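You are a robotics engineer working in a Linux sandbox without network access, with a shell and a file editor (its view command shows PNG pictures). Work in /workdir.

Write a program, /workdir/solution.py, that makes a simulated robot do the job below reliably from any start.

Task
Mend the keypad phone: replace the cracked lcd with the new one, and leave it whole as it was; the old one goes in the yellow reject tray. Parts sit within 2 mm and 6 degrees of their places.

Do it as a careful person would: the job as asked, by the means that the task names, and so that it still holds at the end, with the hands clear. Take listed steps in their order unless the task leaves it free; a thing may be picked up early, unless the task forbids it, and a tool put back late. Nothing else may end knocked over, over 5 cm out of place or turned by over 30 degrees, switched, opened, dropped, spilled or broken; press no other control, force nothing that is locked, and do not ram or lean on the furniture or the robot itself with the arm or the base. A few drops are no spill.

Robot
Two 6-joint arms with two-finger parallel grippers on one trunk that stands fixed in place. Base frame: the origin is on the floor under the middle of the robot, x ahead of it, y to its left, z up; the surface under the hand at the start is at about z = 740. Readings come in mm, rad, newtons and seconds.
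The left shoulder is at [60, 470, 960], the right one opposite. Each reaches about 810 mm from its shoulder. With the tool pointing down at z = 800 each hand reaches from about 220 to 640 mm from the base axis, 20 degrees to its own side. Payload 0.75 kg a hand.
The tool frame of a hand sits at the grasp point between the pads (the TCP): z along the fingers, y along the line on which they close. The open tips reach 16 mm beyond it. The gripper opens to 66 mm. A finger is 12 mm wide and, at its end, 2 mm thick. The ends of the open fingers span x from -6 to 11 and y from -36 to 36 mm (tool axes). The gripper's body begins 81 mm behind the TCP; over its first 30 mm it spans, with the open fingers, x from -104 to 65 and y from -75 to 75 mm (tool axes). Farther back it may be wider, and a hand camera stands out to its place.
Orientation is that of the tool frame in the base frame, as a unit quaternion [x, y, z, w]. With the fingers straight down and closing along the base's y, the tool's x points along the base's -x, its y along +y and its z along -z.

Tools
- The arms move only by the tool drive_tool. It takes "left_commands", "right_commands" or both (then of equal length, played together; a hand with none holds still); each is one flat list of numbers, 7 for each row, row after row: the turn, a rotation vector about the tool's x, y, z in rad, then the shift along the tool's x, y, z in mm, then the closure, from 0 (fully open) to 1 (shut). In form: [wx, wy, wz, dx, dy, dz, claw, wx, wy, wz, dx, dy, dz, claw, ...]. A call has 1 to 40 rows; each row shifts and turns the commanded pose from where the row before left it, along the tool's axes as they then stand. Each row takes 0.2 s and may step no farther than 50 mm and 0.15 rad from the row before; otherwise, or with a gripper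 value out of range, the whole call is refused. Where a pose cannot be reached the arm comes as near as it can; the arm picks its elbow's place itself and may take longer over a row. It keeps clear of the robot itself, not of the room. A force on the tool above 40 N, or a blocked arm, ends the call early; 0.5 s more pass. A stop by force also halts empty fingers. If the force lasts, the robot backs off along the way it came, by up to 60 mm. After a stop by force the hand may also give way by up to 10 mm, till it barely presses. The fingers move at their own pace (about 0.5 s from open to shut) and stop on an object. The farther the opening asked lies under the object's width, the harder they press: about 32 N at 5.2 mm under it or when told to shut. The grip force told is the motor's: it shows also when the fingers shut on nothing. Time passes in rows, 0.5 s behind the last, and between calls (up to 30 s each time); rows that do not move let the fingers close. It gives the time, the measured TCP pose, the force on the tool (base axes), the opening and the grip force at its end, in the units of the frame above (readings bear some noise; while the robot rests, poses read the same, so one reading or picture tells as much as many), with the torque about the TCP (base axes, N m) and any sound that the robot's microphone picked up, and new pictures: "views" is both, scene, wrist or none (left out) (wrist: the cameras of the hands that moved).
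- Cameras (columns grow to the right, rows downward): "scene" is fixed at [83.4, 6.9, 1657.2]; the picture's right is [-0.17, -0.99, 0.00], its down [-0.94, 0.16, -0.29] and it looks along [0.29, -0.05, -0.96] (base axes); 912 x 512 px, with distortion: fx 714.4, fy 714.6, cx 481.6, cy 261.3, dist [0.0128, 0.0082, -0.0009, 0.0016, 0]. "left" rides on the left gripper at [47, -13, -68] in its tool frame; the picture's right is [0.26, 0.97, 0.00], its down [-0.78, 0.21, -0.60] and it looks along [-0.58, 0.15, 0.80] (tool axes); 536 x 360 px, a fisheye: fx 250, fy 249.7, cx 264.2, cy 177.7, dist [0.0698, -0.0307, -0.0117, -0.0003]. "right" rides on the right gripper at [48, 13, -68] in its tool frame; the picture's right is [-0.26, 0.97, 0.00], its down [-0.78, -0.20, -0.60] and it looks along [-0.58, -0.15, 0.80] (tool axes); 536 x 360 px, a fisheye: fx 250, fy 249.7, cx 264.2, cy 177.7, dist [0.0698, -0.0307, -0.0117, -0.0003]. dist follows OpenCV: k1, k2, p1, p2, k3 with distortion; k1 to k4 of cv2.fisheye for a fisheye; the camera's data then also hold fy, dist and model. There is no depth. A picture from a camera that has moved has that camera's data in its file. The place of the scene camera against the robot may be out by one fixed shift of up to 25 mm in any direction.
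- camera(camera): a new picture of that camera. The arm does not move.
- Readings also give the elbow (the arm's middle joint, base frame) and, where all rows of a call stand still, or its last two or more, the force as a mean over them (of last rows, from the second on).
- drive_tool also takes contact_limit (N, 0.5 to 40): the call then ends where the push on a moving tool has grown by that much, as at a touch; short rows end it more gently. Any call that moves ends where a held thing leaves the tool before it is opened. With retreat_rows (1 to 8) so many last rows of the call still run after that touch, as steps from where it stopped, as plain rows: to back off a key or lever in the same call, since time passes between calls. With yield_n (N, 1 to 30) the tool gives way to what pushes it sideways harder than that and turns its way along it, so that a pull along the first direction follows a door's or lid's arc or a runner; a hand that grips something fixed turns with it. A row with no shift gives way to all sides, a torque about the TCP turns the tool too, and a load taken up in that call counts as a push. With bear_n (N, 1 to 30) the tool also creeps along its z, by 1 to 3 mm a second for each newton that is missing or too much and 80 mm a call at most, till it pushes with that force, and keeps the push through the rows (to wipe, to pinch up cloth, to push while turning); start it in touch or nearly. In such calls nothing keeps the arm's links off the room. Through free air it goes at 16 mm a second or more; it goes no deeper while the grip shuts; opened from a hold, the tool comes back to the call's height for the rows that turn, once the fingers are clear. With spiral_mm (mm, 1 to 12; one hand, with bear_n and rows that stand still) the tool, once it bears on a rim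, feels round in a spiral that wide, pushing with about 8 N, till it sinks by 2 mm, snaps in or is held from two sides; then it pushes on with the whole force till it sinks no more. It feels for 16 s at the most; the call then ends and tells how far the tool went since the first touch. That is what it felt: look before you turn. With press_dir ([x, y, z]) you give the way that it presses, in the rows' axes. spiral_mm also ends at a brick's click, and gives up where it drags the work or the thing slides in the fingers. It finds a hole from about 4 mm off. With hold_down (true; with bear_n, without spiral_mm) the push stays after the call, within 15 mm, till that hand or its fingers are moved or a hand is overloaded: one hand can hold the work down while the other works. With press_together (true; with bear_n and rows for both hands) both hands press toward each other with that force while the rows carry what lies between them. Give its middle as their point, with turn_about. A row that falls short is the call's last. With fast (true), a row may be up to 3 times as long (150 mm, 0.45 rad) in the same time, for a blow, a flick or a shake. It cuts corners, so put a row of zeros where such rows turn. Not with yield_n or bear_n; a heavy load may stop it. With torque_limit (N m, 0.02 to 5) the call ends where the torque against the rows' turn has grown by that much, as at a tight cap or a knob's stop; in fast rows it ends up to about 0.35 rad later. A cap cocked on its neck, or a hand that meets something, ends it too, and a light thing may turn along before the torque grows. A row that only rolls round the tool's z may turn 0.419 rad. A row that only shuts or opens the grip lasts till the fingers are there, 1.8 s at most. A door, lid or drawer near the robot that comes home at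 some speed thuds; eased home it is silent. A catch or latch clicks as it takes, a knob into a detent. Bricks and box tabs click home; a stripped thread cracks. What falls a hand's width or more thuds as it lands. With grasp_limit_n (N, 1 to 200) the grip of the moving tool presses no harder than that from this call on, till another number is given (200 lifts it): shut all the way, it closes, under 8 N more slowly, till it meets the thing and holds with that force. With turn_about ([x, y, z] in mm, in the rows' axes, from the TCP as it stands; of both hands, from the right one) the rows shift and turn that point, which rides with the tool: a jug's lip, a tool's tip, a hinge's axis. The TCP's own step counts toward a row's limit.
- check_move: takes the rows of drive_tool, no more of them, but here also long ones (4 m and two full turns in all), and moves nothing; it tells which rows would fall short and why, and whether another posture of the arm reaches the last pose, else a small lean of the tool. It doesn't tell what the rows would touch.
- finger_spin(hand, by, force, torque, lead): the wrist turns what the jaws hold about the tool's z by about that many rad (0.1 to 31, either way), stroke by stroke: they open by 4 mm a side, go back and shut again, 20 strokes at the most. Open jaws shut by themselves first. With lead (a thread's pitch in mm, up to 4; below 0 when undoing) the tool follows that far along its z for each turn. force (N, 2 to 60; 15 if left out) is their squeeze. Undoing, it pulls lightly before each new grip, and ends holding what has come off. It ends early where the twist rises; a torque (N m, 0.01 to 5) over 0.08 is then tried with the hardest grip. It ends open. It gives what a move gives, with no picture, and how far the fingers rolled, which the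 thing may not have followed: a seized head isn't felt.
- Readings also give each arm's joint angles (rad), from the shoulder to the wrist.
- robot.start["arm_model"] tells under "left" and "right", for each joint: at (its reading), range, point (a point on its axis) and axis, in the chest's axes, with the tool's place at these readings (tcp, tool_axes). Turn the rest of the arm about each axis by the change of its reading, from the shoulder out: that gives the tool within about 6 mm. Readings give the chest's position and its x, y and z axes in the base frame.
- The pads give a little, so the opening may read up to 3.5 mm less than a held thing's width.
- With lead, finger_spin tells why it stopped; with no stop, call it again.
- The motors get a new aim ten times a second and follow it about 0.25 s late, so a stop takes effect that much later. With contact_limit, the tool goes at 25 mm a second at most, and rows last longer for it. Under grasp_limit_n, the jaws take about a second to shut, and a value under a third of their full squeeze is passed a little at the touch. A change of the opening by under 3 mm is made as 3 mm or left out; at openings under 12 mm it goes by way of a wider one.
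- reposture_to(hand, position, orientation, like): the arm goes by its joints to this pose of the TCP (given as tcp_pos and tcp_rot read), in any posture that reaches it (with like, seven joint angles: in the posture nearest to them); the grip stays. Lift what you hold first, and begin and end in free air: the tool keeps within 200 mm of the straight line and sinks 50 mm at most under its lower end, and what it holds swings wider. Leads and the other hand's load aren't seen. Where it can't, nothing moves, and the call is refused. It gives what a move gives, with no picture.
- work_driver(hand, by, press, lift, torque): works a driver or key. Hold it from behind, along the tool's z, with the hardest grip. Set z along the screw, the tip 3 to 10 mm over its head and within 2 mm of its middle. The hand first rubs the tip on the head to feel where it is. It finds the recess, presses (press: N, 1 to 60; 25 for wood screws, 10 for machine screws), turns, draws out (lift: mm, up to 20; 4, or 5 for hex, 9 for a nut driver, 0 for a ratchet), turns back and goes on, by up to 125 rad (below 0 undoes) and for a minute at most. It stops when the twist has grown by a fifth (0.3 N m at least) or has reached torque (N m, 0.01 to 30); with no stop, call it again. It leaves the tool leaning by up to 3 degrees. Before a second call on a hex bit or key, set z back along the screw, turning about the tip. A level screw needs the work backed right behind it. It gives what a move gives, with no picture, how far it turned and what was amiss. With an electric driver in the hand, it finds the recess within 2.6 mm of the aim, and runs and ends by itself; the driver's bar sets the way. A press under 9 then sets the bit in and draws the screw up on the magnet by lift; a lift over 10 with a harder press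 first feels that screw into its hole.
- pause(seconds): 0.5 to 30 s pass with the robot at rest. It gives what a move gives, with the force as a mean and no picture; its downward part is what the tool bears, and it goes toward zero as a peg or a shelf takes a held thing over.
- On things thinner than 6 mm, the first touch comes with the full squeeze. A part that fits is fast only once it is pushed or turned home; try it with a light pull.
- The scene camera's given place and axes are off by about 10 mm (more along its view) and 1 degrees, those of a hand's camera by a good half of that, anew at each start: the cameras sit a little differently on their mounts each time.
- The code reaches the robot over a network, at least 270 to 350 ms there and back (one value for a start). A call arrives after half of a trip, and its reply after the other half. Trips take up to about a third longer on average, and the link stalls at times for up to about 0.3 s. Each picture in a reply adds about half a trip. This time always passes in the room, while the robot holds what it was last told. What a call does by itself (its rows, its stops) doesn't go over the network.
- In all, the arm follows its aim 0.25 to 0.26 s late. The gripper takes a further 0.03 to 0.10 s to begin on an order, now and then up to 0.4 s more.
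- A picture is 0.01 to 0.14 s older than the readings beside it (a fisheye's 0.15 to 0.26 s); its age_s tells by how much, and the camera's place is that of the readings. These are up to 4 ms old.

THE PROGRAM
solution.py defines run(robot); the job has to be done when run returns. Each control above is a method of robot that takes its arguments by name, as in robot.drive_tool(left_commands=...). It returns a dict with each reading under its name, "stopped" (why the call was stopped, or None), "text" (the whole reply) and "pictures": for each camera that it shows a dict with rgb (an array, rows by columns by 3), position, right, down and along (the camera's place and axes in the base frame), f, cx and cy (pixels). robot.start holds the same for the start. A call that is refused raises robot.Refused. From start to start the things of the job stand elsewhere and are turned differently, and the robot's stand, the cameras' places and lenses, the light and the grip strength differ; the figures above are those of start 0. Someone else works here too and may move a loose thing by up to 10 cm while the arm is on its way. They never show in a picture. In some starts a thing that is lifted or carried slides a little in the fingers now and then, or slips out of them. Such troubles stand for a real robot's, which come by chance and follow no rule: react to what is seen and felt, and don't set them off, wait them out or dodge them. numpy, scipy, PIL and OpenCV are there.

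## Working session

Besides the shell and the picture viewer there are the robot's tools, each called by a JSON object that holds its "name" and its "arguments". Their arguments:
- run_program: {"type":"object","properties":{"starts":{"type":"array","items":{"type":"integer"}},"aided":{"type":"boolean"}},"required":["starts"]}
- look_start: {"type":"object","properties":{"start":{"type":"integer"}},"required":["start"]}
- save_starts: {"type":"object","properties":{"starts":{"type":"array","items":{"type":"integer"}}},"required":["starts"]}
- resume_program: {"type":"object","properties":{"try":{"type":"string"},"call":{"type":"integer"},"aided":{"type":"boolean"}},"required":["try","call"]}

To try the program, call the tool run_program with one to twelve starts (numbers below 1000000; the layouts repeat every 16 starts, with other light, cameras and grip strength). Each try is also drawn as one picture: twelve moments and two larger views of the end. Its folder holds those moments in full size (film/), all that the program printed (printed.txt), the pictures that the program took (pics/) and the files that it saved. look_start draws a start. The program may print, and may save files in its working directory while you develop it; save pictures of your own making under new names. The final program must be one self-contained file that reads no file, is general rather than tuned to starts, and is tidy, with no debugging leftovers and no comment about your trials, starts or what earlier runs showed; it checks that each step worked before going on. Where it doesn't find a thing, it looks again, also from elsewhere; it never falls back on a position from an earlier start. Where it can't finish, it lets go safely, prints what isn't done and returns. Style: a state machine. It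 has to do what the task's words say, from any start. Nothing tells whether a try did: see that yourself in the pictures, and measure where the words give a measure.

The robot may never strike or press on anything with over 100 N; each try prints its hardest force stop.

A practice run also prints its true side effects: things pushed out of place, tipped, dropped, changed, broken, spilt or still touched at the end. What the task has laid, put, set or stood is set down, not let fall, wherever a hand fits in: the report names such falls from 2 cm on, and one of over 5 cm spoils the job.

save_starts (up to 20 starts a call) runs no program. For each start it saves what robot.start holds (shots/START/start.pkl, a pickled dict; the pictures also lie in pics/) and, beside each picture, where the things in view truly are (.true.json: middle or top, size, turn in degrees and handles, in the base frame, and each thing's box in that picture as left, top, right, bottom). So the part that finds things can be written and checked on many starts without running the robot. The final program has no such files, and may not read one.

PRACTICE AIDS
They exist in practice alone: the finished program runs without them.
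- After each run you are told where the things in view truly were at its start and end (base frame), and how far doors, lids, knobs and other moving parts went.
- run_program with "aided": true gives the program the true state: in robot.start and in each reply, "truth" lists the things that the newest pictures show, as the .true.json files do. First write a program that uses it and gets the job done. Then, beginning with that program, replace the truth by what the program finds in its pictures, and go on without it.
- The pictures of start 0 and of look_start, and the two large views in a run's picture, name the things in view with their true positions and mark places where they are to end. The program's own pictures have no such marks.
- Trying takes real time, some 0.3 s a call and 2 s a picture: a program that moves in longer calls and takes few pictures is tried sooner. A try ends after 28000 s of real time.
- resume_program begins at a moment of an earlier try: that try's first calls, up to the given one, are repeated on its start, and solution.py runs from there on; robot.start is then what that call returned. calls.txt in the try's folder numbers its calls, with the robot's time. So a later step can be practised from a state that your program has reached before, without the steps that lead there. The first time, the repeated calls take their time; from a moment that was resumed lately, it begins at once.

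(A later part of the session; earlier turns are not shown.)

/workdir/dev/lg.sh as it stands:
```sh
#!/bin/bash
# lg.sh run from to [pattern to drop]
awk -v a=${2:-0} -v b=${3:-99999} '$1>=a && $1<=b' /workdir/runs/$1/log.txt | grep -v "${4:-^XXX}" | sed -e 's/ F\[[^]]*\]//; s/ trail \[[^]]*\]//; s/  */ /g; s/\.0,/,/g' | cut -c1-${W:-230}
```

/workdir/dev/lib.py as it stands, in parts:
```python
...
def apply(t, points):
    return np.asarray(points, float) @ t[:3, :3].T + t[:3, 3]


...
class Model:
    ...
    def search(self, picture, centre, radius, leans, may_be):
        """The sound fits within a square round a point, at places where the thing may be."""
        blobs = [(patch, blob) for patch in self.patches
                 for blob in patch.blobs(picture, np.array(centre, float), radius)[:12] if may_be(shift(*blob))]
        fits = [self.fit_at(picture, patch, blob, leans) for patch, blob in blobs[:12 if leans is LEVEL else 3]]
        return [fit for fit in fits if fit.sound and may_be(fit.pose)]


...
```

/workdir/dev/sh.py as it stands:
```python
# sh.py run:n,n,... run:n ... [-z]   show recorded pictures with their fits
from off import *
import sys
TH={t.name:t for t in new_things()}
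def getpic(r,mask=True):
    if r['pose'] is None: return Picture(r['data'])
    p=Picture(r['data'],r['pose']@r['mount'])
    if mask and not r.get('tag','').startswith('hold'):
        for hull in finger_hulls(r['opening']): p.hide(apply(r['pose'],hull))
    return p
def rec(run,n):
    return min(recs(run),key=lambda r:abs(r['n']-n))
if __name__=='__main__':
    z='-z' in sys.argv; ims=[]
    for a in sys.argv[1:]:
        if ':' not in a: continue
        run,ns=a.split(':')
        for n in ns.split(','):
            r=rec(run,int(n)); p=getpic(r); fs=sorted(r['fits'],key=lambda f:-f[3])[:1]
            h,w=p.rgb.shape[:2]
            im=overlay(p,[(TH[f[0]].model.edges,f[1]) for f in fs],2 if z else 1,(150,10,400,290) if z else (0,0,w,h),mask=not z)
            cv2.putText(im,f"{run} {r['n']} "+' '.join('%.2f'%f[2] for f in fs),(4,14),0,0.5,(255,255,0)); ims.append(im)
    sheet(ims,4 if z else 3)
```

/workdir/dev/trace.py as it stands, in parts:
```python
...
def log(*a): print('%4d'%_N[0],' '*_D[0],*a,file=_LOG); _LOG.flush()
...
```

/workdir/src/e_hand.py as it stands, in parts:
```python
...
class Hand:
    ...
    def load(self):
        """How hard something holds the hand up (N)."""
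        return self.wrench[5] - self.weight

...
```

```bash
cd /workdir; W=200 dev/lg.sh 047_start71 186 245 'NOTHING' | grep -v ' land\| \. \[' | head -40; cd dev; python3 sh.py 047_start71:171,197,198,199,200,201,202,204,207
```

```text
 186 SIGHT tray 1.00/57 off 7.1 [385.1 -199.5 757.7] yaw -86.7 rp [2.7 -2.5] tips [0.6 10.3 62.6] 
 186 LOWER cracked LCD [394.8 -201.1 745.8] yaw -132.4 rp [4.8 -0.5]
 190 sink False r [393.3 -201.0 777.6] op 34.7 miss [-1.6 -1.1 -11.0][-0.7 0.7 -0.1] load 5.2
 190 touch True r [393.3 -201.0 777.6] op 34.7 part [396.6 -199.8 761.8] yaw -132.2 rp [4.8 0.5] load 5.2
 191 ease [0.1 0.1 0.0][0.0 -0.1 0.2] load 0.0
 193 lift r [393.0 -202.5 798.0] op 46.8 by [-0.1 -0.3 20.7][0.1 -0.2 -0.1]
 194 SIGHT cracked LCD 0.20/22x S 0.25/28x L 0.44/50x off inf [396.6 -199.8 761.8] yaw -132.2 rp [4.8 0.5] tips [0.6 2.3 20.3] 
 195 fly r [373.4 -225.0 855.4] op 46.8 goal [375.3 -223.3 863.9] floor 834 lane inf strain [330.2 11.9]
 198 SIGHT cracked LCD 0.22/23x S 0.53/82x L 0.43/55x off inf [396.6 -199.8 761.8] yaw -132.2 rp [4.8 0.5] tips [29.0 4.6 66.7] 
 199 fly r [332.7 -272.7 881.6] op 65.8 goal [330.9 -272.2 889.2] floor 834 lane inf strain [280.4 15.7]
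 201 SIGHT cracked LCD 0.08/-27x S 0.36/48x L 0.37/47x off inf [396.6 -199.8 761.8] yaw -132.2 rp [4.8 0.5] tips [93.7 9.7 90.8] 
 202 fly r [360.7 -236.7 830.9] op 65.8 goal [365.4 -234.2 835.4] floor 834 lane inf strain [308.4 12.4]
 204 SIGHT cracked LCD 0.23/36x S 0.30/34x L 0.38/59x off inf [396.6 -199.8 761.8] yaw -132.2 rp [4.8 0.5] tips [43.1 2.2 36.2] 
 205 fly r [335.2 -203.6 904.5] op 65.8 goal [337.5 -197.9 915.7] floor 834 lane inf strain [332.8 4.2]
 207 SIGHT cracked LCD 0.53/71x S 0.30/41x L 0.36/56x off inf [396.6 -199.8 761.8] yaw -132.2 rp [4.8 0.5] tips [33.9 -31.7 122.3] 
 208 fly r [399.8 -258.6 910.8] op 65.8 goal [404.1 -258.4 915.7] floor 834 lane inf strain [350.8 20.2]
 210 SIGHT cracked LCD 0.11/15x S 0.44/45x L 0.37/44x off inf [396.6 -199.8 761.8] yaw -132.2 rp [4.8 0.5] tips [34.7 52.3 112.4] 
 210 MISHAP the cracked LCD is not where it was 
 210 ===== recover t 396.5 wall 241 cpu 53
 210 ===== reject_lcd t 396.5 wall 241 cpu 53
 211 fly r [234.7 -429.1 1029.9] op 65.8 goal [230.0 -430.0 1030.0] floor 844 lane inf strain [324.0 -12.7]
 215 fly l [331.1 133.4 957.7] op 15.7 goal [330.0 130.0 960.0] floor 844 lane inf strain [438.0 59.8]
 217 fly l [235.6 429.6 1031.6] op 15.7 goal [230.0 430.0 1030.0] floor 844 lane inf strain [325.7 13.0]
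 218 fly r [327.3 -133.4 955.1] op 16.5 goal [330.0 -130.0 960.0] floor 844 lane inf strain [433.7 -59.7]
 220 fly r [233.8 -429.6 1029.9] op 16.5 goal [230.0 -430.0 1030.0] floor 844 lane inf strain [323.6 -12.9]
 221 fly l [291.3 131.4 959.8] op 15.7 goal [290.0 130.0 960.0] floor 844 lane inf strain [465.1 54.3]
 223 fly l [235.2 428.2 1033.1] op 15.7 goal [230.0 430.0 1030.0] floor 844 lane inf strain [326.9 13.0]
 224 fly r [289.7 -132.9 956.8] op 16.5 goal [290.0 -130.0 960.0] floor 844 lane inf strain [462.5 -53.8]
 226 fly r [233.1 -430.2 1030.2] op 16.5 goal [230.0 -430.0 1030.0] floor 844 lane inf strain [324.2 -12.6]
 227 fly l [329.6 292.0 919.6] op 15.7 goal [330.0 290.0 920.0] floor 844 lane inf strain [336.6 37.4]
 229 fly l [236.3 429.9 1032.2] op 15.7 goal [230.0 430.0 1030.0] floor 844 lane inf strain [326.8 12.6]
 230 fly r [326.1 -292.6 917.3] op 16.5 goal [330.0 -290.0 920.0] floor 844 lane inf strain [332.0 -37.2]
 232 fly r [232.8 -429.5 1028.6] op 16.5 goal [230.0 -430.0 1030.0] floor 844 lane inf strain [322.4 -12.8]
 233 fly l [331.6 63.7 876.5] op 15.7 goal [330.0 60.0 880.0] floor 844 lane inf strain [475.3 62.1]
 235 fly l [235.1 428.5 1031.5] op 15.7 goal [230.0 430.0 1030.0] floor 844 lane inf strain [325.3 13.4]
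 236 fly r [328.5 -62.4 875.9] op 16.5 goal [330.0 -60.0 880.0] floor 844 lane inf strain [476.4 -62.4]
 238 fly r [234.2 -429.7 1030.5] op 16.5 goal [230.0 -430.0 1030.0] floor 844 lane inf strain [324.1 -12.9]
 239 fly l [263.3 159.9 882.0] op 15.7 goal [260.0 160.0 880.0] floor 844 lane inf strain [391.4 56.9]
 241 fly l [234.9 429.6 1032.1] op 15.7 goal [230.0 430.0 1030.0] floor 844 lane inf strain [326.6 12.8]
 242 fly r [260.9 -161.1 878.7] op 16.5 goal [260.0 -160.0 880.0] floor 844 lane inf strain [387.6 -57.2]
```

View /workdir/pics/m.png

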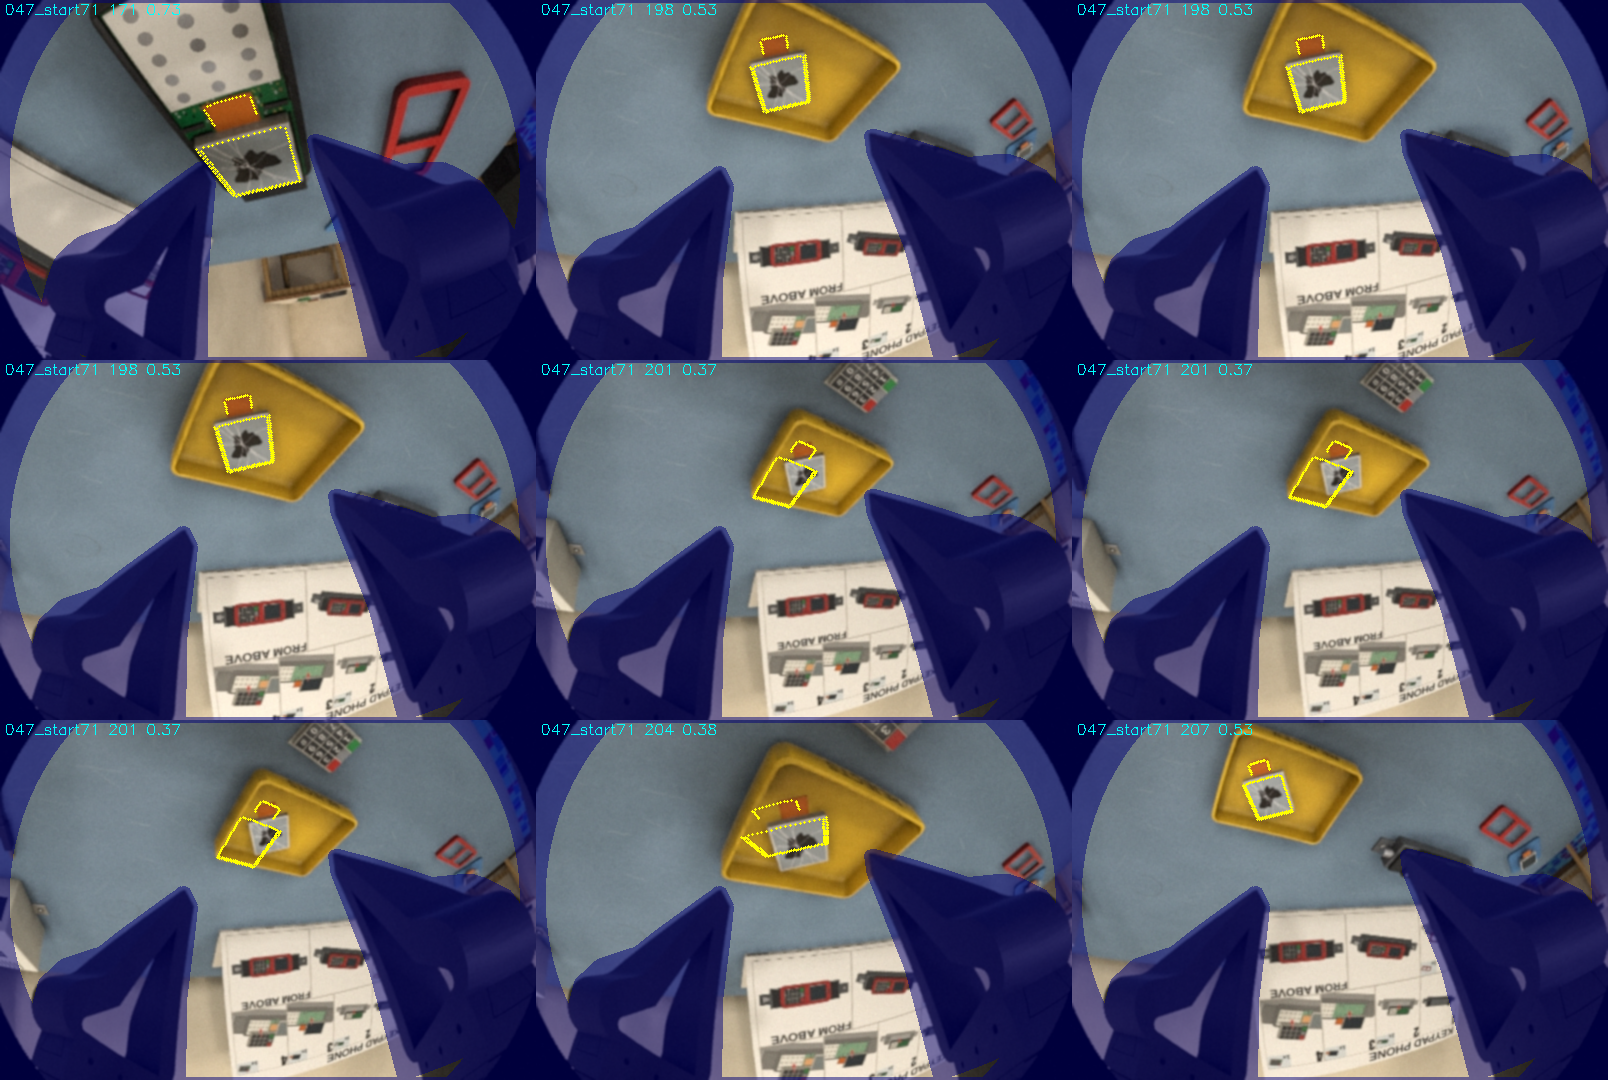

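```bash
cd /workdir; W=200 dev/lg.sh 047_start71 176 192 'NOTHING' | grep ' land\|sink\|touch\|fly'; python3 - <<'E'
import re,glob,numpy as np
# touch heights against the planned height, all lowers
out=[]
for f in sorted(glob.glob('/workdir/runs/04*/log.txt')):
    L=open(f).read().split('\n')
    for i,l in enumerate(L):
        t=l.split()
        if len(t)>2 and t[1]=='LOWER':
            z=float(re.search(r'\[(.*?)\]',l).group(1).split()[2]); st=re.search(r'strain \[(\S+)',' '.join(L[i-3:i]))
            for x in L[i+1:i+5]:
                if x.split()[1:3]==['touch','True']:
                    z2=float(re.search(r'part \[(.*?)\]',x).group(1).split()[2]); out.append((z2-z,t[2],f.split('/')[-2],t[0],st and st.group(1),'False' in ' '.join(L[i+1:i+3])))
a=np.array([o[0] for o in out]); print(len(a),np.percentile(a,[1,10,50,90,99]).round(1))
for o in sorted(out)[-14:]: print(o)
E
```

```text
 179 sink True r [422.0 59.6 780.3] op 47.9 miss [-0.4 0.1 0.4][0.1 0.2 -0.3] load 3.8
 185 fly r [389.0 -198.6 837.0] op 34.7 goal [391.7 -202.1 761.6] floor 827 lane 364 strain [347.1 8.0]
 187 land r [393.4 -195.5 789.1] op 34.7 miss [-1.7 -6.6 -13.5][-1.1 0.5 -0.1]
 190 sink False r [393.3 -201.0 777.6] op 34.7 miss [-1.6 -1.1 -11.0][-0.7 0.7 -0.1] load 5.2
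 190 touch True r [393.3 -201.0 777.6] op 34.7 part [396.6 -199.8 761.8] yaw -132.2 rp [4.8 0.5] load 5.2
259 [-9.6 -3.1 -0.1  1.7  6. ]
(2.199999999999932, 'key', '041_start20', '174', '333.8', False)
(2.2000000000000455, 'cracked', '043_start51', '148', '582.4', False)
(2.400000000000091, 'fascia', '042_start17', '77', '495.3', False)
(2.5, 'cracked', '046_start67', '134', '582.9', False)
(2.5, 'key', '043_start49', '110', '466.2', False)
(2.6000000000000227, 'new', '045_start11', '432', '490.4', False)
(3.5, 'fascia', '042_start17', '115', '473.6', False)
(4.100000000000023, 'fascia', '041_start25', '1321', '535.9', False)
(5.0, 'key', '045_start4', '174', '517.0', False)
(5.100000000000023, 'cracked', '045_start4', '291', '516.2', False)
(5.5, 'fascia', '045_start4', '64', '477.4', False)
(6.599999999999909, 'key', '041_start25', '705', '522.4', True)
(11.5, 'cracked', '043_start55', '205', '346.3', True)
(16.0, 'cracked', '047_start71', '186', '347.1', True)
```

```bash
cd /workdir; awk '$1>=173 && $1<=193' runs/047_start71/log.txt | grep 'land\|sink\|touch\|fly\|ease\|lift' | cut -c1-200; echo;  awk '$1>=195 && $1<=215' runs/043_start55/log.txt | grep 'land\|sink\|touch\|fly\|ease\|lift\|LOWER' | cut -c1-200; python3 - <<'E'
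import re,glob,numpy as np
rows=[]
for f in sorted(glob.glob('/workdir/runs/04[3-7]*/log.txt')):
    st=None
    for l in open(f):
        t=l.split()
        if len(t)>2 and t[1]=='fly': st=float(re.search(r'strain \[(\S+)',l).group(1))
        if len(t)>2 and t[1]=='land' and st:
            F=[float(v) for v in re.search(r'F\[(.*?)\]',l).group(1).split()]; tr=[float(v) for v in re.search(r'trail \[(.*?)\]',l).group(1).split()]
            ms=[float(v) for v in re.search(r'miss \[(.*?)\]',l).group(1).split()]
            rows.append((st,F[2],tr[2],ms[2]))
a=np.array(rows)
for lo in range(260,600,30):
    m=(a[:,0]>=lo)&(a[:,0]<lo+30)
    if m.sum(): print(lo,m.sum(),'Fz',np.percentile(a[m,1],[0,5,50,95,100]).round(1),'trail z',np.percentile(a[m,2],[5,50,95]).round(1),'miss z',np.percentile(a[m,3],[0,1,50,99,100]).round(1))
E
```

```text
 173     land r [419.5 58.0 784.4] F[-8.1 -10.6 1.8] op 47.9 miss [2.1 1.7 5.3][0.6 -0.6 -0.2] trail [1.8 5.4 10.8]
 174     land r [420.8 58.3 784.8] F[6.0 7.2 -0.7] op 47.9 miss [0.8 1.4 4.9][0.2 0.1 -0.3] trail [2.6 6.8 15.7]
 179     sink True r [422.0 59.6 780.3] F[-8.1 -8.8 3.1] op 47.9 miss [-0.4 0.1 0.4][0.1 0.2 -0.3] load 3.8
 182     lift r [422.3 63.2 798.3] F[1.0 0.5 -5.2] op 34.7 by [0.5 3.1 18.0][0.1 0.3 0.1]
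 185   fly r [389.0 -198.6 837.0] F[-3.7 -2.9 2.6] op 34.7 goal [391.7 -202.1 761.6] floor 827 lane 364 strain [347.1 8.0]
 187    land r [393.4 -195.5 789.1] F[0.1 1.0 2.0] op 34.7 miss [-1.7 -6.6 -13.5][-1.1 0.5 -0.1] trail [0.9 0.2 2.3]
 190    sink False r [393.3 -201.0 777.6] F[-0.4 0.5 7.2] op 34.7 miss [-1.6 -1.1 -11.0][-0.7 0.7 -0.1] load 5.2
 190    touch True r [393.3 -201.0 777.6] F[-0.4 0.5 7.2] op 34.7 part [396.6 -199.8 761.8] yaw -132.2 rp [4.8 0.5] load 5.2
 191    ease [0.1 0.1 0.0][0.0 -0.1 0.2] load 0.0
 193    lift r [393.0 -202.5 798.0] F[2.7 2.1 -5.8] op 46.8 by [-0.1 -0.3 20.7][0.1 -0.2 -0.1]

 198     sink True r [420.9 60.4 781.0] F[-8.6 -10.2 2.2] op 48.0 miss [0.2 -0.6 -0.3][0.2 0.1 -0.1] load 0.7
 201     lift r [421.0 61.5 795.0] F[0.3 1.9 -4.9] op 34.7 by [-0.5 0.6 13.9][-0.3 0.3 0.4]
 204   fly r [389.2 -200.1 831.6] F[-4.7 -2.8 0.8] op 34.7 goal [391.6 -201.0 762.0] floor 827 lane 282 strain [346.3 8.6]
 205   LOWER cracked LCD [394.1 -200.4 745.7] yaw -132.3 rp [4.3 -0.2]
 206    land r [392.5 -198.3 785.1] F[1.1 1.4 2.4] op 34.7 miss [-0.9 -2.7 -9.1][-0.5 0.3 -0.3] trail [-0.0 0.7 0.8]
 209    sink False r [391.3 -198.6 773.5] F[-2.6 -1.4 8.5] op 34.7 miss [0.3 -2.4 -6.5][-0.5 0.3 -0.7] load 6.1
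 209    touch True r [391.3 -198.6 773.5] F[-2.6 -1.4 8.5] op 34.7 part [393.9 -197.8 757.2] yaw -131.7 rp [4.2 0.3] load 6.1
 210    ease [0.0 0.2 0.0][0.2 0.1 0.0] load 1.3
 212    lift r [391.0 -197.9 792.4] F[1.4 1.5 -5.7] op 46.7 by [-0.1 1.0 19.4][0.4 0.0 -0.0]
 214   fly r [231.5 -429.6 1029.6] F[4.7 0.5 1.6] op 46.7 goal [230.0 -430.0 1030.0] floor 844 lane inf strain [322.4 -13.0]
 215   fly l [345.9 246.4 862.5] F[-4.2 3.2 -0.5] op 47.8 goal [347.8 246.4 860.8] floor 834 lane inf strain [377.1 -75.3]
260 1 Fz [3.1 3.1 3.1 3.1 3.1] trail z [1.9 1.9 1.9] miss z [0.4 0.4 0.4 0.4 0.4]
290 23 Fz [1.7 1.9 2.8 3.5 3.6] trail z [-0.3  0.7  3.3] miss z [-5.4 -5.3  0.2  2.6  2.6]
320 108 Fz [1.4 1.8 2.7 3.7 3.9] trail z [-0.3  1.2  3.3] miss z [-13.9 -13.2  -0.2   2.8   2.9]
350 92 Fz [1.5 1.9 2.6 3.6 3.9] trail z [-0.8  1.2  3.3] miss z [-11.2  -9.9  -0.8   2.5   2.8]
380 123 Fz [1.1 1.9 2.7 3.6 3.8] trail z [-0.2  1.7  3.9] miss z [-9.3 -7.7 -0.3  2.7  2.8]
410 206 Fz [1.2 1.7 2.5 3.5 4. ] trail z [0.3 2.3 4.9] miss z [-6.5 -5.9  0.   3.2  3.7]
440 206 Fz [1.1 1.8 2.5 3.3 6.1] trail z [0.9 2.4 5.1] miss z [-7.6 -5.2 -0.1  3.3  4.3]
470 231 Fz [0.9 1.5 2.4 3.2 3.9] trail z [1.6 3.3 7. ] miss z [-6.  -3.9  0.3  3.8  4.3]
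500 231 Fz [0.3 1.3 2.4 3.3 3.8] trail z [2.  3.9 7. ] miss z [-6.4 -4.8  0.4  4.3  6.4]
530 317 Fz [-0.3  1.1  2.2  3.2  3.7] trail z [2.4 4.4 9.5] miss z [-8.5 -5.8  0.7  6.6  8. ]
560 407 Fz [-1.2  0.6  2.2  3.1  4.2] trail z [ 3.4  5.4 12.1] miss z [-14.2 -10.4   1.    8.9  13.5]
```

```bash
cd /workdir/dev; python3 sh.py 047_start71:186,194 043_start55:205,213; grep -n "SIGHT tray" ../runs/047_start71/log.txt ../runs/043_start55/log.txt | cut -c1-220; awk '$1>=212 && $1<=214' ../runs/043_start55/log.txt | grep SIGHT | cut -c1-250; ls ../runs/047_start71/film
```

```text
../runs/047_start71/log.txt:10:  16   SIGHT tray 0.25/26x S 1.00/98 off 44.0 [389.0 -200.2 758.9] yaw -87.3 rp [2.8 -3.6] tips [12.5 -34.1 72.9]  
../runs/047_start71/log.txt:13:  19   SIGHT tray 1.00/105 off 5.4 [389.4 -205.5 758.3] yaw -87.4 rp [3.0 -3.7] tips [-0.4 3.0 69.3]  
../runs/047_start71/log.txt:129: 186   SIGHT tray 1.00/57 off 7.1 [385.1 -199.5 757.7] yaw -86.7 rp [2.7 -2.5] tips [0.6 10.3 62.6]  
../runs/043_start55/log.txt:10:  16   SIGHT tray 0.40/42x S 1.00/108 off 39.3 [385.0 -203.7 756.1] yaw -87.6 rp [3.4 -4.7] tips [40.6 -3.8 71.7]  TRUE [383.0, -204.0, 751.0] y-94.0 t0 [740.0, 762.0]
../runs/043_start55/log.txt:13:  19   SIGHT tray 1.00/103 off 4.0 [388.7 -204.9 758.2] yaw -87.4 rp [2.9 -3.2] tips [2.8 0.1 67.5]  TRUE [383.0, -204.0, 751.0] y-94.0 t0 [740.0, 762.0]
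../runs/043_start55/log.txt:171: 205   SIGHT tray 1.00/49 off 6.6 [383.8 -199.0 758.1] yaw -86.7 rp [3.0 -2.7] tips [2.5 11.5 57.0]  TRUE [383.0, -204.0, 751.0] y-94.0 t0 [740.0, 762.0]
 213    SIGHT cracked LCD 0.82/128 off 10.7 [394.4 -198.4 746.6] yaw -141.9 rp [4.6 0.5] tips [-1.6 0.4 30.1]  TRUE [390.0, -211.0, 746.0] y-149.0 t0 [744.0, 749.0]
00_0s.png
01_75s.png
02_158s.png
03_314s.png
04_581s.png
05_746s.png
06_973s.png
07_1260s.png
08_1631s.png
09_1777s.png
10_1994s.png
11_2119s.png
```

View /workdir/pics/m.png

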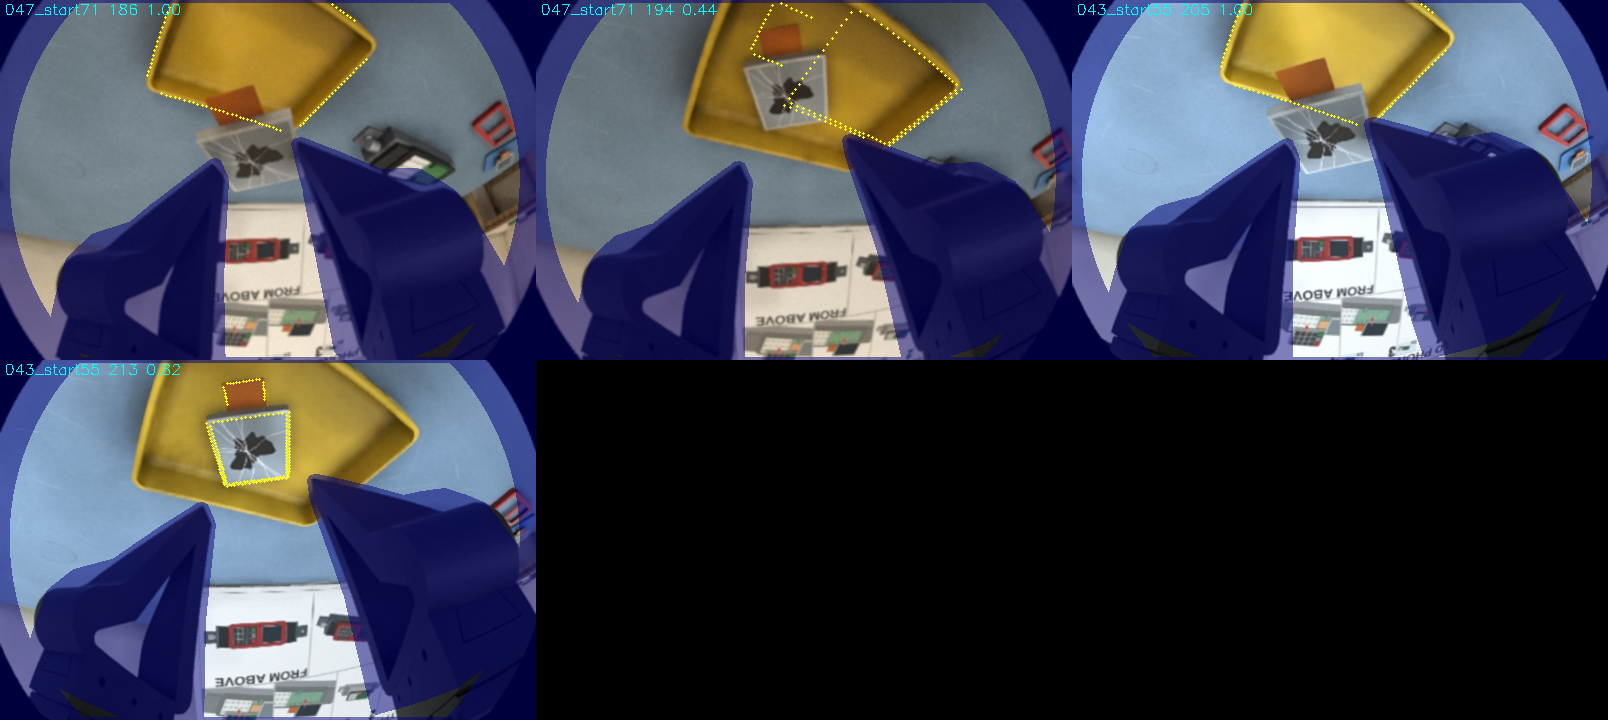

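```bash
cd /workdir; cat > solution.py <<'E'
import pickle,numpy as np,cv2
def run(robot):
    S=pickle.load(open('/workdir/shots/0/start.pkl','rb'))
    print(np.round(S['arm_model']['right']['range'],2).tolist())
    r=robot.start
    print(r['right_joint angles'],r['right_tcp_pos'],r['right_contact_force'],r['right_ft_torque'],r['right_elbow'])
    o=robot.camera(camera='scene'); cv2.imwrite('scene.png',np.asarray(o['pictures']['scene']['rgb'])[...,::-1])
    from scipy.spatial.transform import Rotation as R
    for i in range(8):
        d=R.from_quat(r['right_tcp_rot']).inv().apply([0,0,-2.0])
        r=robot.drive_tool(right_commands=[0,0,0,*map(float,d),1.0,0,0,0,0,0,0,1.0])
        print(r['right_joint angles'],r['right_tcp_pos'],r['right_contact_force'],r['right_ft_torque'])
E
```

```text
(no output)
```

{"name": "resume_program", "arguments": {"try": "047_start71", "call": 190}}

```text
start 71: the program ran to its end; ended at 358 s after 9 calls; force stops 0; side effects: kp old is still touched; picture: runs/048_start71/film.png
truly, at the start (base frame, mm): key mat middle [426.0, 3.0, 772.0], turned -90.0 degrees; keypad phone body middle [426.0, 30.0, 764.0], turned -90.0 degrees; new lcd middle [345.0, 238.0, 754.0], turned -110.0 degrees; fascia middle [426.0, 30.0, 770.0], turned -90.0 degrees; cracked lcd middle [426.0, 50.0, 770.0], turned -90.0 degrees; yellow reject tray top [383.0, -204.0, 744.0], turned -94.0 degrees; reject tray middle [383.0, -204.0, 751.0], turned -94.0 degrees; spares board middle [347.0, 245.0, 746.0], turned -110.0 degrees; keypad leaflet middle [657.0, 33.0, 873.0], turned -78.0 degrees; black test plug middle [445.0, -470.0, 745.0], turned -90.0 degrees
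truly, at the end (base frame, mm): key mat middle [295.0, -215.0, 744.0], turned -100.0 degrees; keypad phone body middle [426.0, 30.0, 764.0], turned -90.0 degrees; new lcd middle [345.0, 238.0, 754.0], turned -110.0 degrees; fascia middle [323.0, 114.0, 743.0], turned -89.0 degrees; cracked lcd middle [398.0, -213.0, 755.0], turned -139.0 degrees; yellow reject tray top [386.0, -202.0, 744.0], turned -94.0 degrees; reject tray middle [386.0, -202.0, 751.0], turned -94.0 degrees; black test plug middle [445.0, -470.0, 745.0], turned -90.0 degrees; black test lead middle [318.0, -520.0, 742.0]; keypad leaflet middle [657.0, 33.0, 873.0], turned -78.0 degrees; spares board middle [347.0, 245.0, 746.0], turned -110.0 degrees
truly, parts that move: supply switch slides from 0 (shut) to 14 (open) mm: 0 at the start, 0 to 0 on the way, 0 at the end
[[-3.05, 3.05], [-1.82, 1.22], [0.0, 0.0], [0.03, 3.11], [-3.05, 3.05], [-1.83, 2.2], [-3.05, 3.05]]
[0.686, 0.424, 0.0, 2.135, -0.119, 0.141, -0.056] [393.4, -201.0, 777.8] [-0.4, 0.5, 6.3] [-0.11, 0.04, -0.09] [197.1, -356.9, 1209.1]
[0.686, 0.428, 0.0, 2.136, -0.124, 0.136, -0.052] [393.3, -201.1, 776.6] [-0.8, -0.3, 8.1] [-0.11, 0.0, -0.03]
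[0.688, 0.433, 0.0, 2.136, -0.129, 0.131, -0.049] [393.3, -200.9, 774.7] [-0.7, -0.1, 9.6] [-0.1, -0.05, -0.05]
[0.688, 0.438, 0.0, 2.136, -0.138, 0.126, -0.042] [393.0, -200.6, 773.1] [-1.8, -1.1, 9.0] [-0.11, -0.04, -0.04]
[0.689, 0.442, 0.0, 2.136, -0.15, 0.119, -0.026] [393.6, -199.9, 772.6] [-3.3, -2.1, 16.0] [-0.22, 0.11, -0.08]
[0.689, 0.443, 0.0, 2.136, -0.162, 0.11, -0.014] [394.1, -199.2, 772.2] [-4.5, -2.3, 18.1] [-0.2, 0.13, -0.1]
[0.691, 0.445, 0.0, 2.135, -0.164, 0.106, -0.012] [394.2, -198.4, 771.9] [-5.3, -3.2, 18.7] [-0.25, 0.05, -0.04]
[0.691, 0.449, 0.0, 2.135, -0.178, 0.098, 0.0] [394.7, -197.7, 770.8] [-6.3, -3.2, 21.4] [-0.3, 0.06, -0.09]
[0.691, 0.452, 0.0, 2.135, -0.183, 0.093, 0.005] [394.9, -196.8, 770.3] [-7.3, -3.4, 22.6] [-0.28, 0.04, -0.1]
```

```bash
cd /workdir; W=220 dev/lg.sh 047_start78 140 200 'NOTHING' | grep -v '\. \[' | head -70
```

```text
 141 sink True r [377.5 6.1 785.3] op 47.8 miss [0.2 -0.8 -0.3][-0.2 -0.1 -0.0] load 1.0
 142 SIGHT cracked LCD 0.75/121 off 0.4 [377.6 5.0 769.4] yaw -87.8 rp [1.0 -0.8] tips [-0.4 0.1 -1.0] seat [-5.9 2.2 -2.2] yaw 4.7 rp [-3.8 -2.6] 
 143 open 0.0 r [377.1 5.9 784.4] op 34.8 32.8
 144 !! ['heard: pop']
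 144 lift r [375.8 5.2 797.3] op 34.8 by [-1.3 -0.7 12.9][-0.3 0.1 0.0]
 145 glide r [316.6 9.3 802.6] op 34.8 by [-59.2 4.1 5.3][0.4 -0.4 0.2] zerr 5.3 
 146 HOLD cracked LCD 0.79/107 [1.0 0.1 1.9] yaw 0.1 rp [-1.1 -1.2] 
 147 !! stopped in row 8 (right hand): the held thing left the tool; the commanded pose is now the measured one ['stopped in row 8 (right hand): the held thing left the tool; the commanded pose is now the measured one']
 147 MISHAP the cracked LCD slipped out of the fingers 
 147 ===== recover t 272.9 wall 147 cpu 15
 149 lift r [314.0 -29.0 833.0] op 0.0 by [-0.3 1.2 23.8][-0.1 -0.2 -0.2]
 149 ===== reject_lcd t 276.3 wall 148 cpu 15
 150 fly r [307.6 -43.4 840.1] op 0.0 goal [309.4 -43.9 851.4] floor 834 lane inf strain [462.4 7.4]
 152 land r [309.3 -41.7 834.1] op 65.9 miss [0.1 -2.2 -2.7][-0.2 0.5 -0.2]
 153 SIGHT cracked LCD 0.61/82 S 0.61/82 S 0.93/79 L 0.61/83 L 0.93/79 off 14.0 [318.0 -19.8 741.4] yaw -106.6 rp [1.1 -0.8] tips [24.9 -0.6 75.8] 
 153 PICK cracked LCD right tilt -12 strain [480.7 13.8]
 155 land r [317.2 -22.6 767.5] op 47.8 miss [0.6 3.3 4.3][0.4 -0.4 0.2]
 156 SIGHT cracked LCD 0.88/119 off 1.7 [316.9 -19.5 742.9] yaw -106.4 rp [0.8 -0.9] tips [3.3 1.6 8.1] 
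 157 land r [316.1 -18.4 768.8] op 47.8 miss [0.7 -0.6 -1.4][-0.0 0.1 0.1]
 163 sink True r [317.0 -19.0 758.5] op 47.8 miss [-0.2 -0.0 -0.1][-0.2 0.4 -0.0] load -0.6
 164 SIGHT cracked LCD 0.86/116 off 0.4 [316.9 -19.6 743.2] yaw -106.5 rp [0.5 -1.0] tips [0.0 0.2 -1.3] 
 165 open 0.0 r [316.9 -19.1 758.0] op 34.8 32.9
 166 MISHAP the cracked LCD slipped out of the fingers 
 166 ===== recover t 310.3 wall 176 cpu 24
 167 !! stopped in row 1 (right hand): the held thing left the tool; the commanded pose is now the measured one ['stopped in row 1 (right hand): the held thing left the tool; the commanded pose is now the measured one']
 167 MISHAP the right arm was stopped on its way 
 167 ===== recover t 311.4 wall 177 cpu 24
 169 lift r [317.3 -15.6 795.9] op 0.0 by [-0.5 0.8 22.7][0.2 -0.2 0.5]
 169 ===== reject_lcd t 314.9 wall 178 cpu 24
 170 fly r [313.8 -28.8 838.5] op 0.0 goal [313.9 -30.3 851.4] floor 834 lane inf strain [477.5 15.1]
 172 land r [315.3 -27.1 833.9] op 65.9 miss [-1.4 -3.2 -2.5][-0.4 0.3 -0.3]
 173 SIGHT cracked LCD 0.65/88 S 0.66/89 S 0.93/76 L 0.66/89 L 0.93/76 off 5.0 [319.0 -17.1 741.1] yaw -102.6 rp [0.9 -0.8] tips [11.8 -0.3 75.9] 
 173 PICK cracked LCD right tilt -12 strain [484.4 18.2]
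 175 land r [316.8 -20.5 769.9] op 48.1 miss [2.0 3.9 1.7][0.4 -0.3 -0.0]
 176 SIGHT cracked LCD 0.88/119 off 2.0 [317.3 -16.5 743.0] yaw -102.4 rp [0.7 -1.0] tips [4.5 0.5 10.2] 
 177 land r [317.9 -15.9 766.9] op 48.1 miss [-0.7 -0.2 0.5][0.1 -0.1 0.2]
 181 sink True r [317.2 -15.9 758.7] op 48.1 miss [0.0 -0.2 -0.3][-0.3 0.2 0.2] load -0.9
 182 SIGHT cracked LCD 0.87/118 off 0.2 [317.3 -16.6 742.9] yaw -102.5 rp [0.5 -1.1] tips [-0.1 -0.1 -0.8] 
 183 open 0.0 r [316.6 -16.3 757.9] op 34.8 32.9
 184 lift r [316.3 -14.9 773.0] op 34.8 by [-0.3 1.4 15.1][0.1 0.1 0.2]
 185 HOLD cracked LCD 0.86/116 [-0.1 0.1 1.5] yaw 0.0 rp [-0.5 -0.5] 
 186 !! stopped in row 15 (right hand): the held thing left the tool; the commanded pose is now the measured one ['stopped in row 15 (right hand): the held thing left the tool; the commanded pose is now the measured one'
 186 MISHAP the cracked LCD slipped out of the fingers 
 186 ===== recover t 351.2 wall 202 cpu 32
 187 ===== reject_lcd t 352.2 wall 203 cpu 32
 188 fly r [488.0 -61.4 832.0] op 0.0 goal [489.4 -61.8 851.4] floor 834 lane inf strain [559.7 7.7]
 190 land r [490.2 -59.2 828.0] op 65.9 miss [-0.8 -2.6 3.4][-0.4 -0.1 -0.1]
 191 SIGHT cracked LCD 0.10/-23x off inf [498.4 -50.7 745.5] yaw -129.2 rp [0.0 -0.0] tips [12.2 -1.2 65.9] 
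 192 fly r [452.3 -107.4 878.9] op 65.9 goal [451.9 -107.8 889.9] floor 834 lane inf strain [509.8 9.1]
 193 land r [452.4 -108.2 873.6] op 65.9 miss [-0.5 0.4 -3.7][-0.1 0.0 -0.3]
 194 SIGHT cracked LCD(BACK) 0.05/7x S 0.46/63x S 0.75/61 off 35.6 [469.0 -62.2 748.8] yaw -116.7 rp [1.2 -0.5] tips [49.8 8.0 107.6] 
 195 fly r [435.0 -125.3 880.3] op 65.9 goal [435.8 -128.0 893.2] floor 834 lane inf strain [488.2 22.4]
 196 land r [434.5 -125.9 873.2] op 65.9 miss [1.3 -2.1 0.0][0.1 0.0 -0.0]
 197 SIGHT cracked LCD(BACK) 0.83/72 S 0.61/55x S 0.83/72 off 1.4 [467.6 -62.1 748.8] yaw -116.7 rp [1.2 -0.5] tips [73.1 1.4 107.1] 
 197 ===== fit_lcd t 369.3 wall 211 cpu 35
 198 fly r [235.1 -430.4 1033.3] op 65.9 goal [230.0 -430.0 1030.0] floor 844 lane inf strain [326.5 -12.1]
 199 fly l [378.0 218.5 858.8] op 48.1 goal [380.4 220.6 860.6] floor 834 lane inf strain [418.1 -76.6]
```

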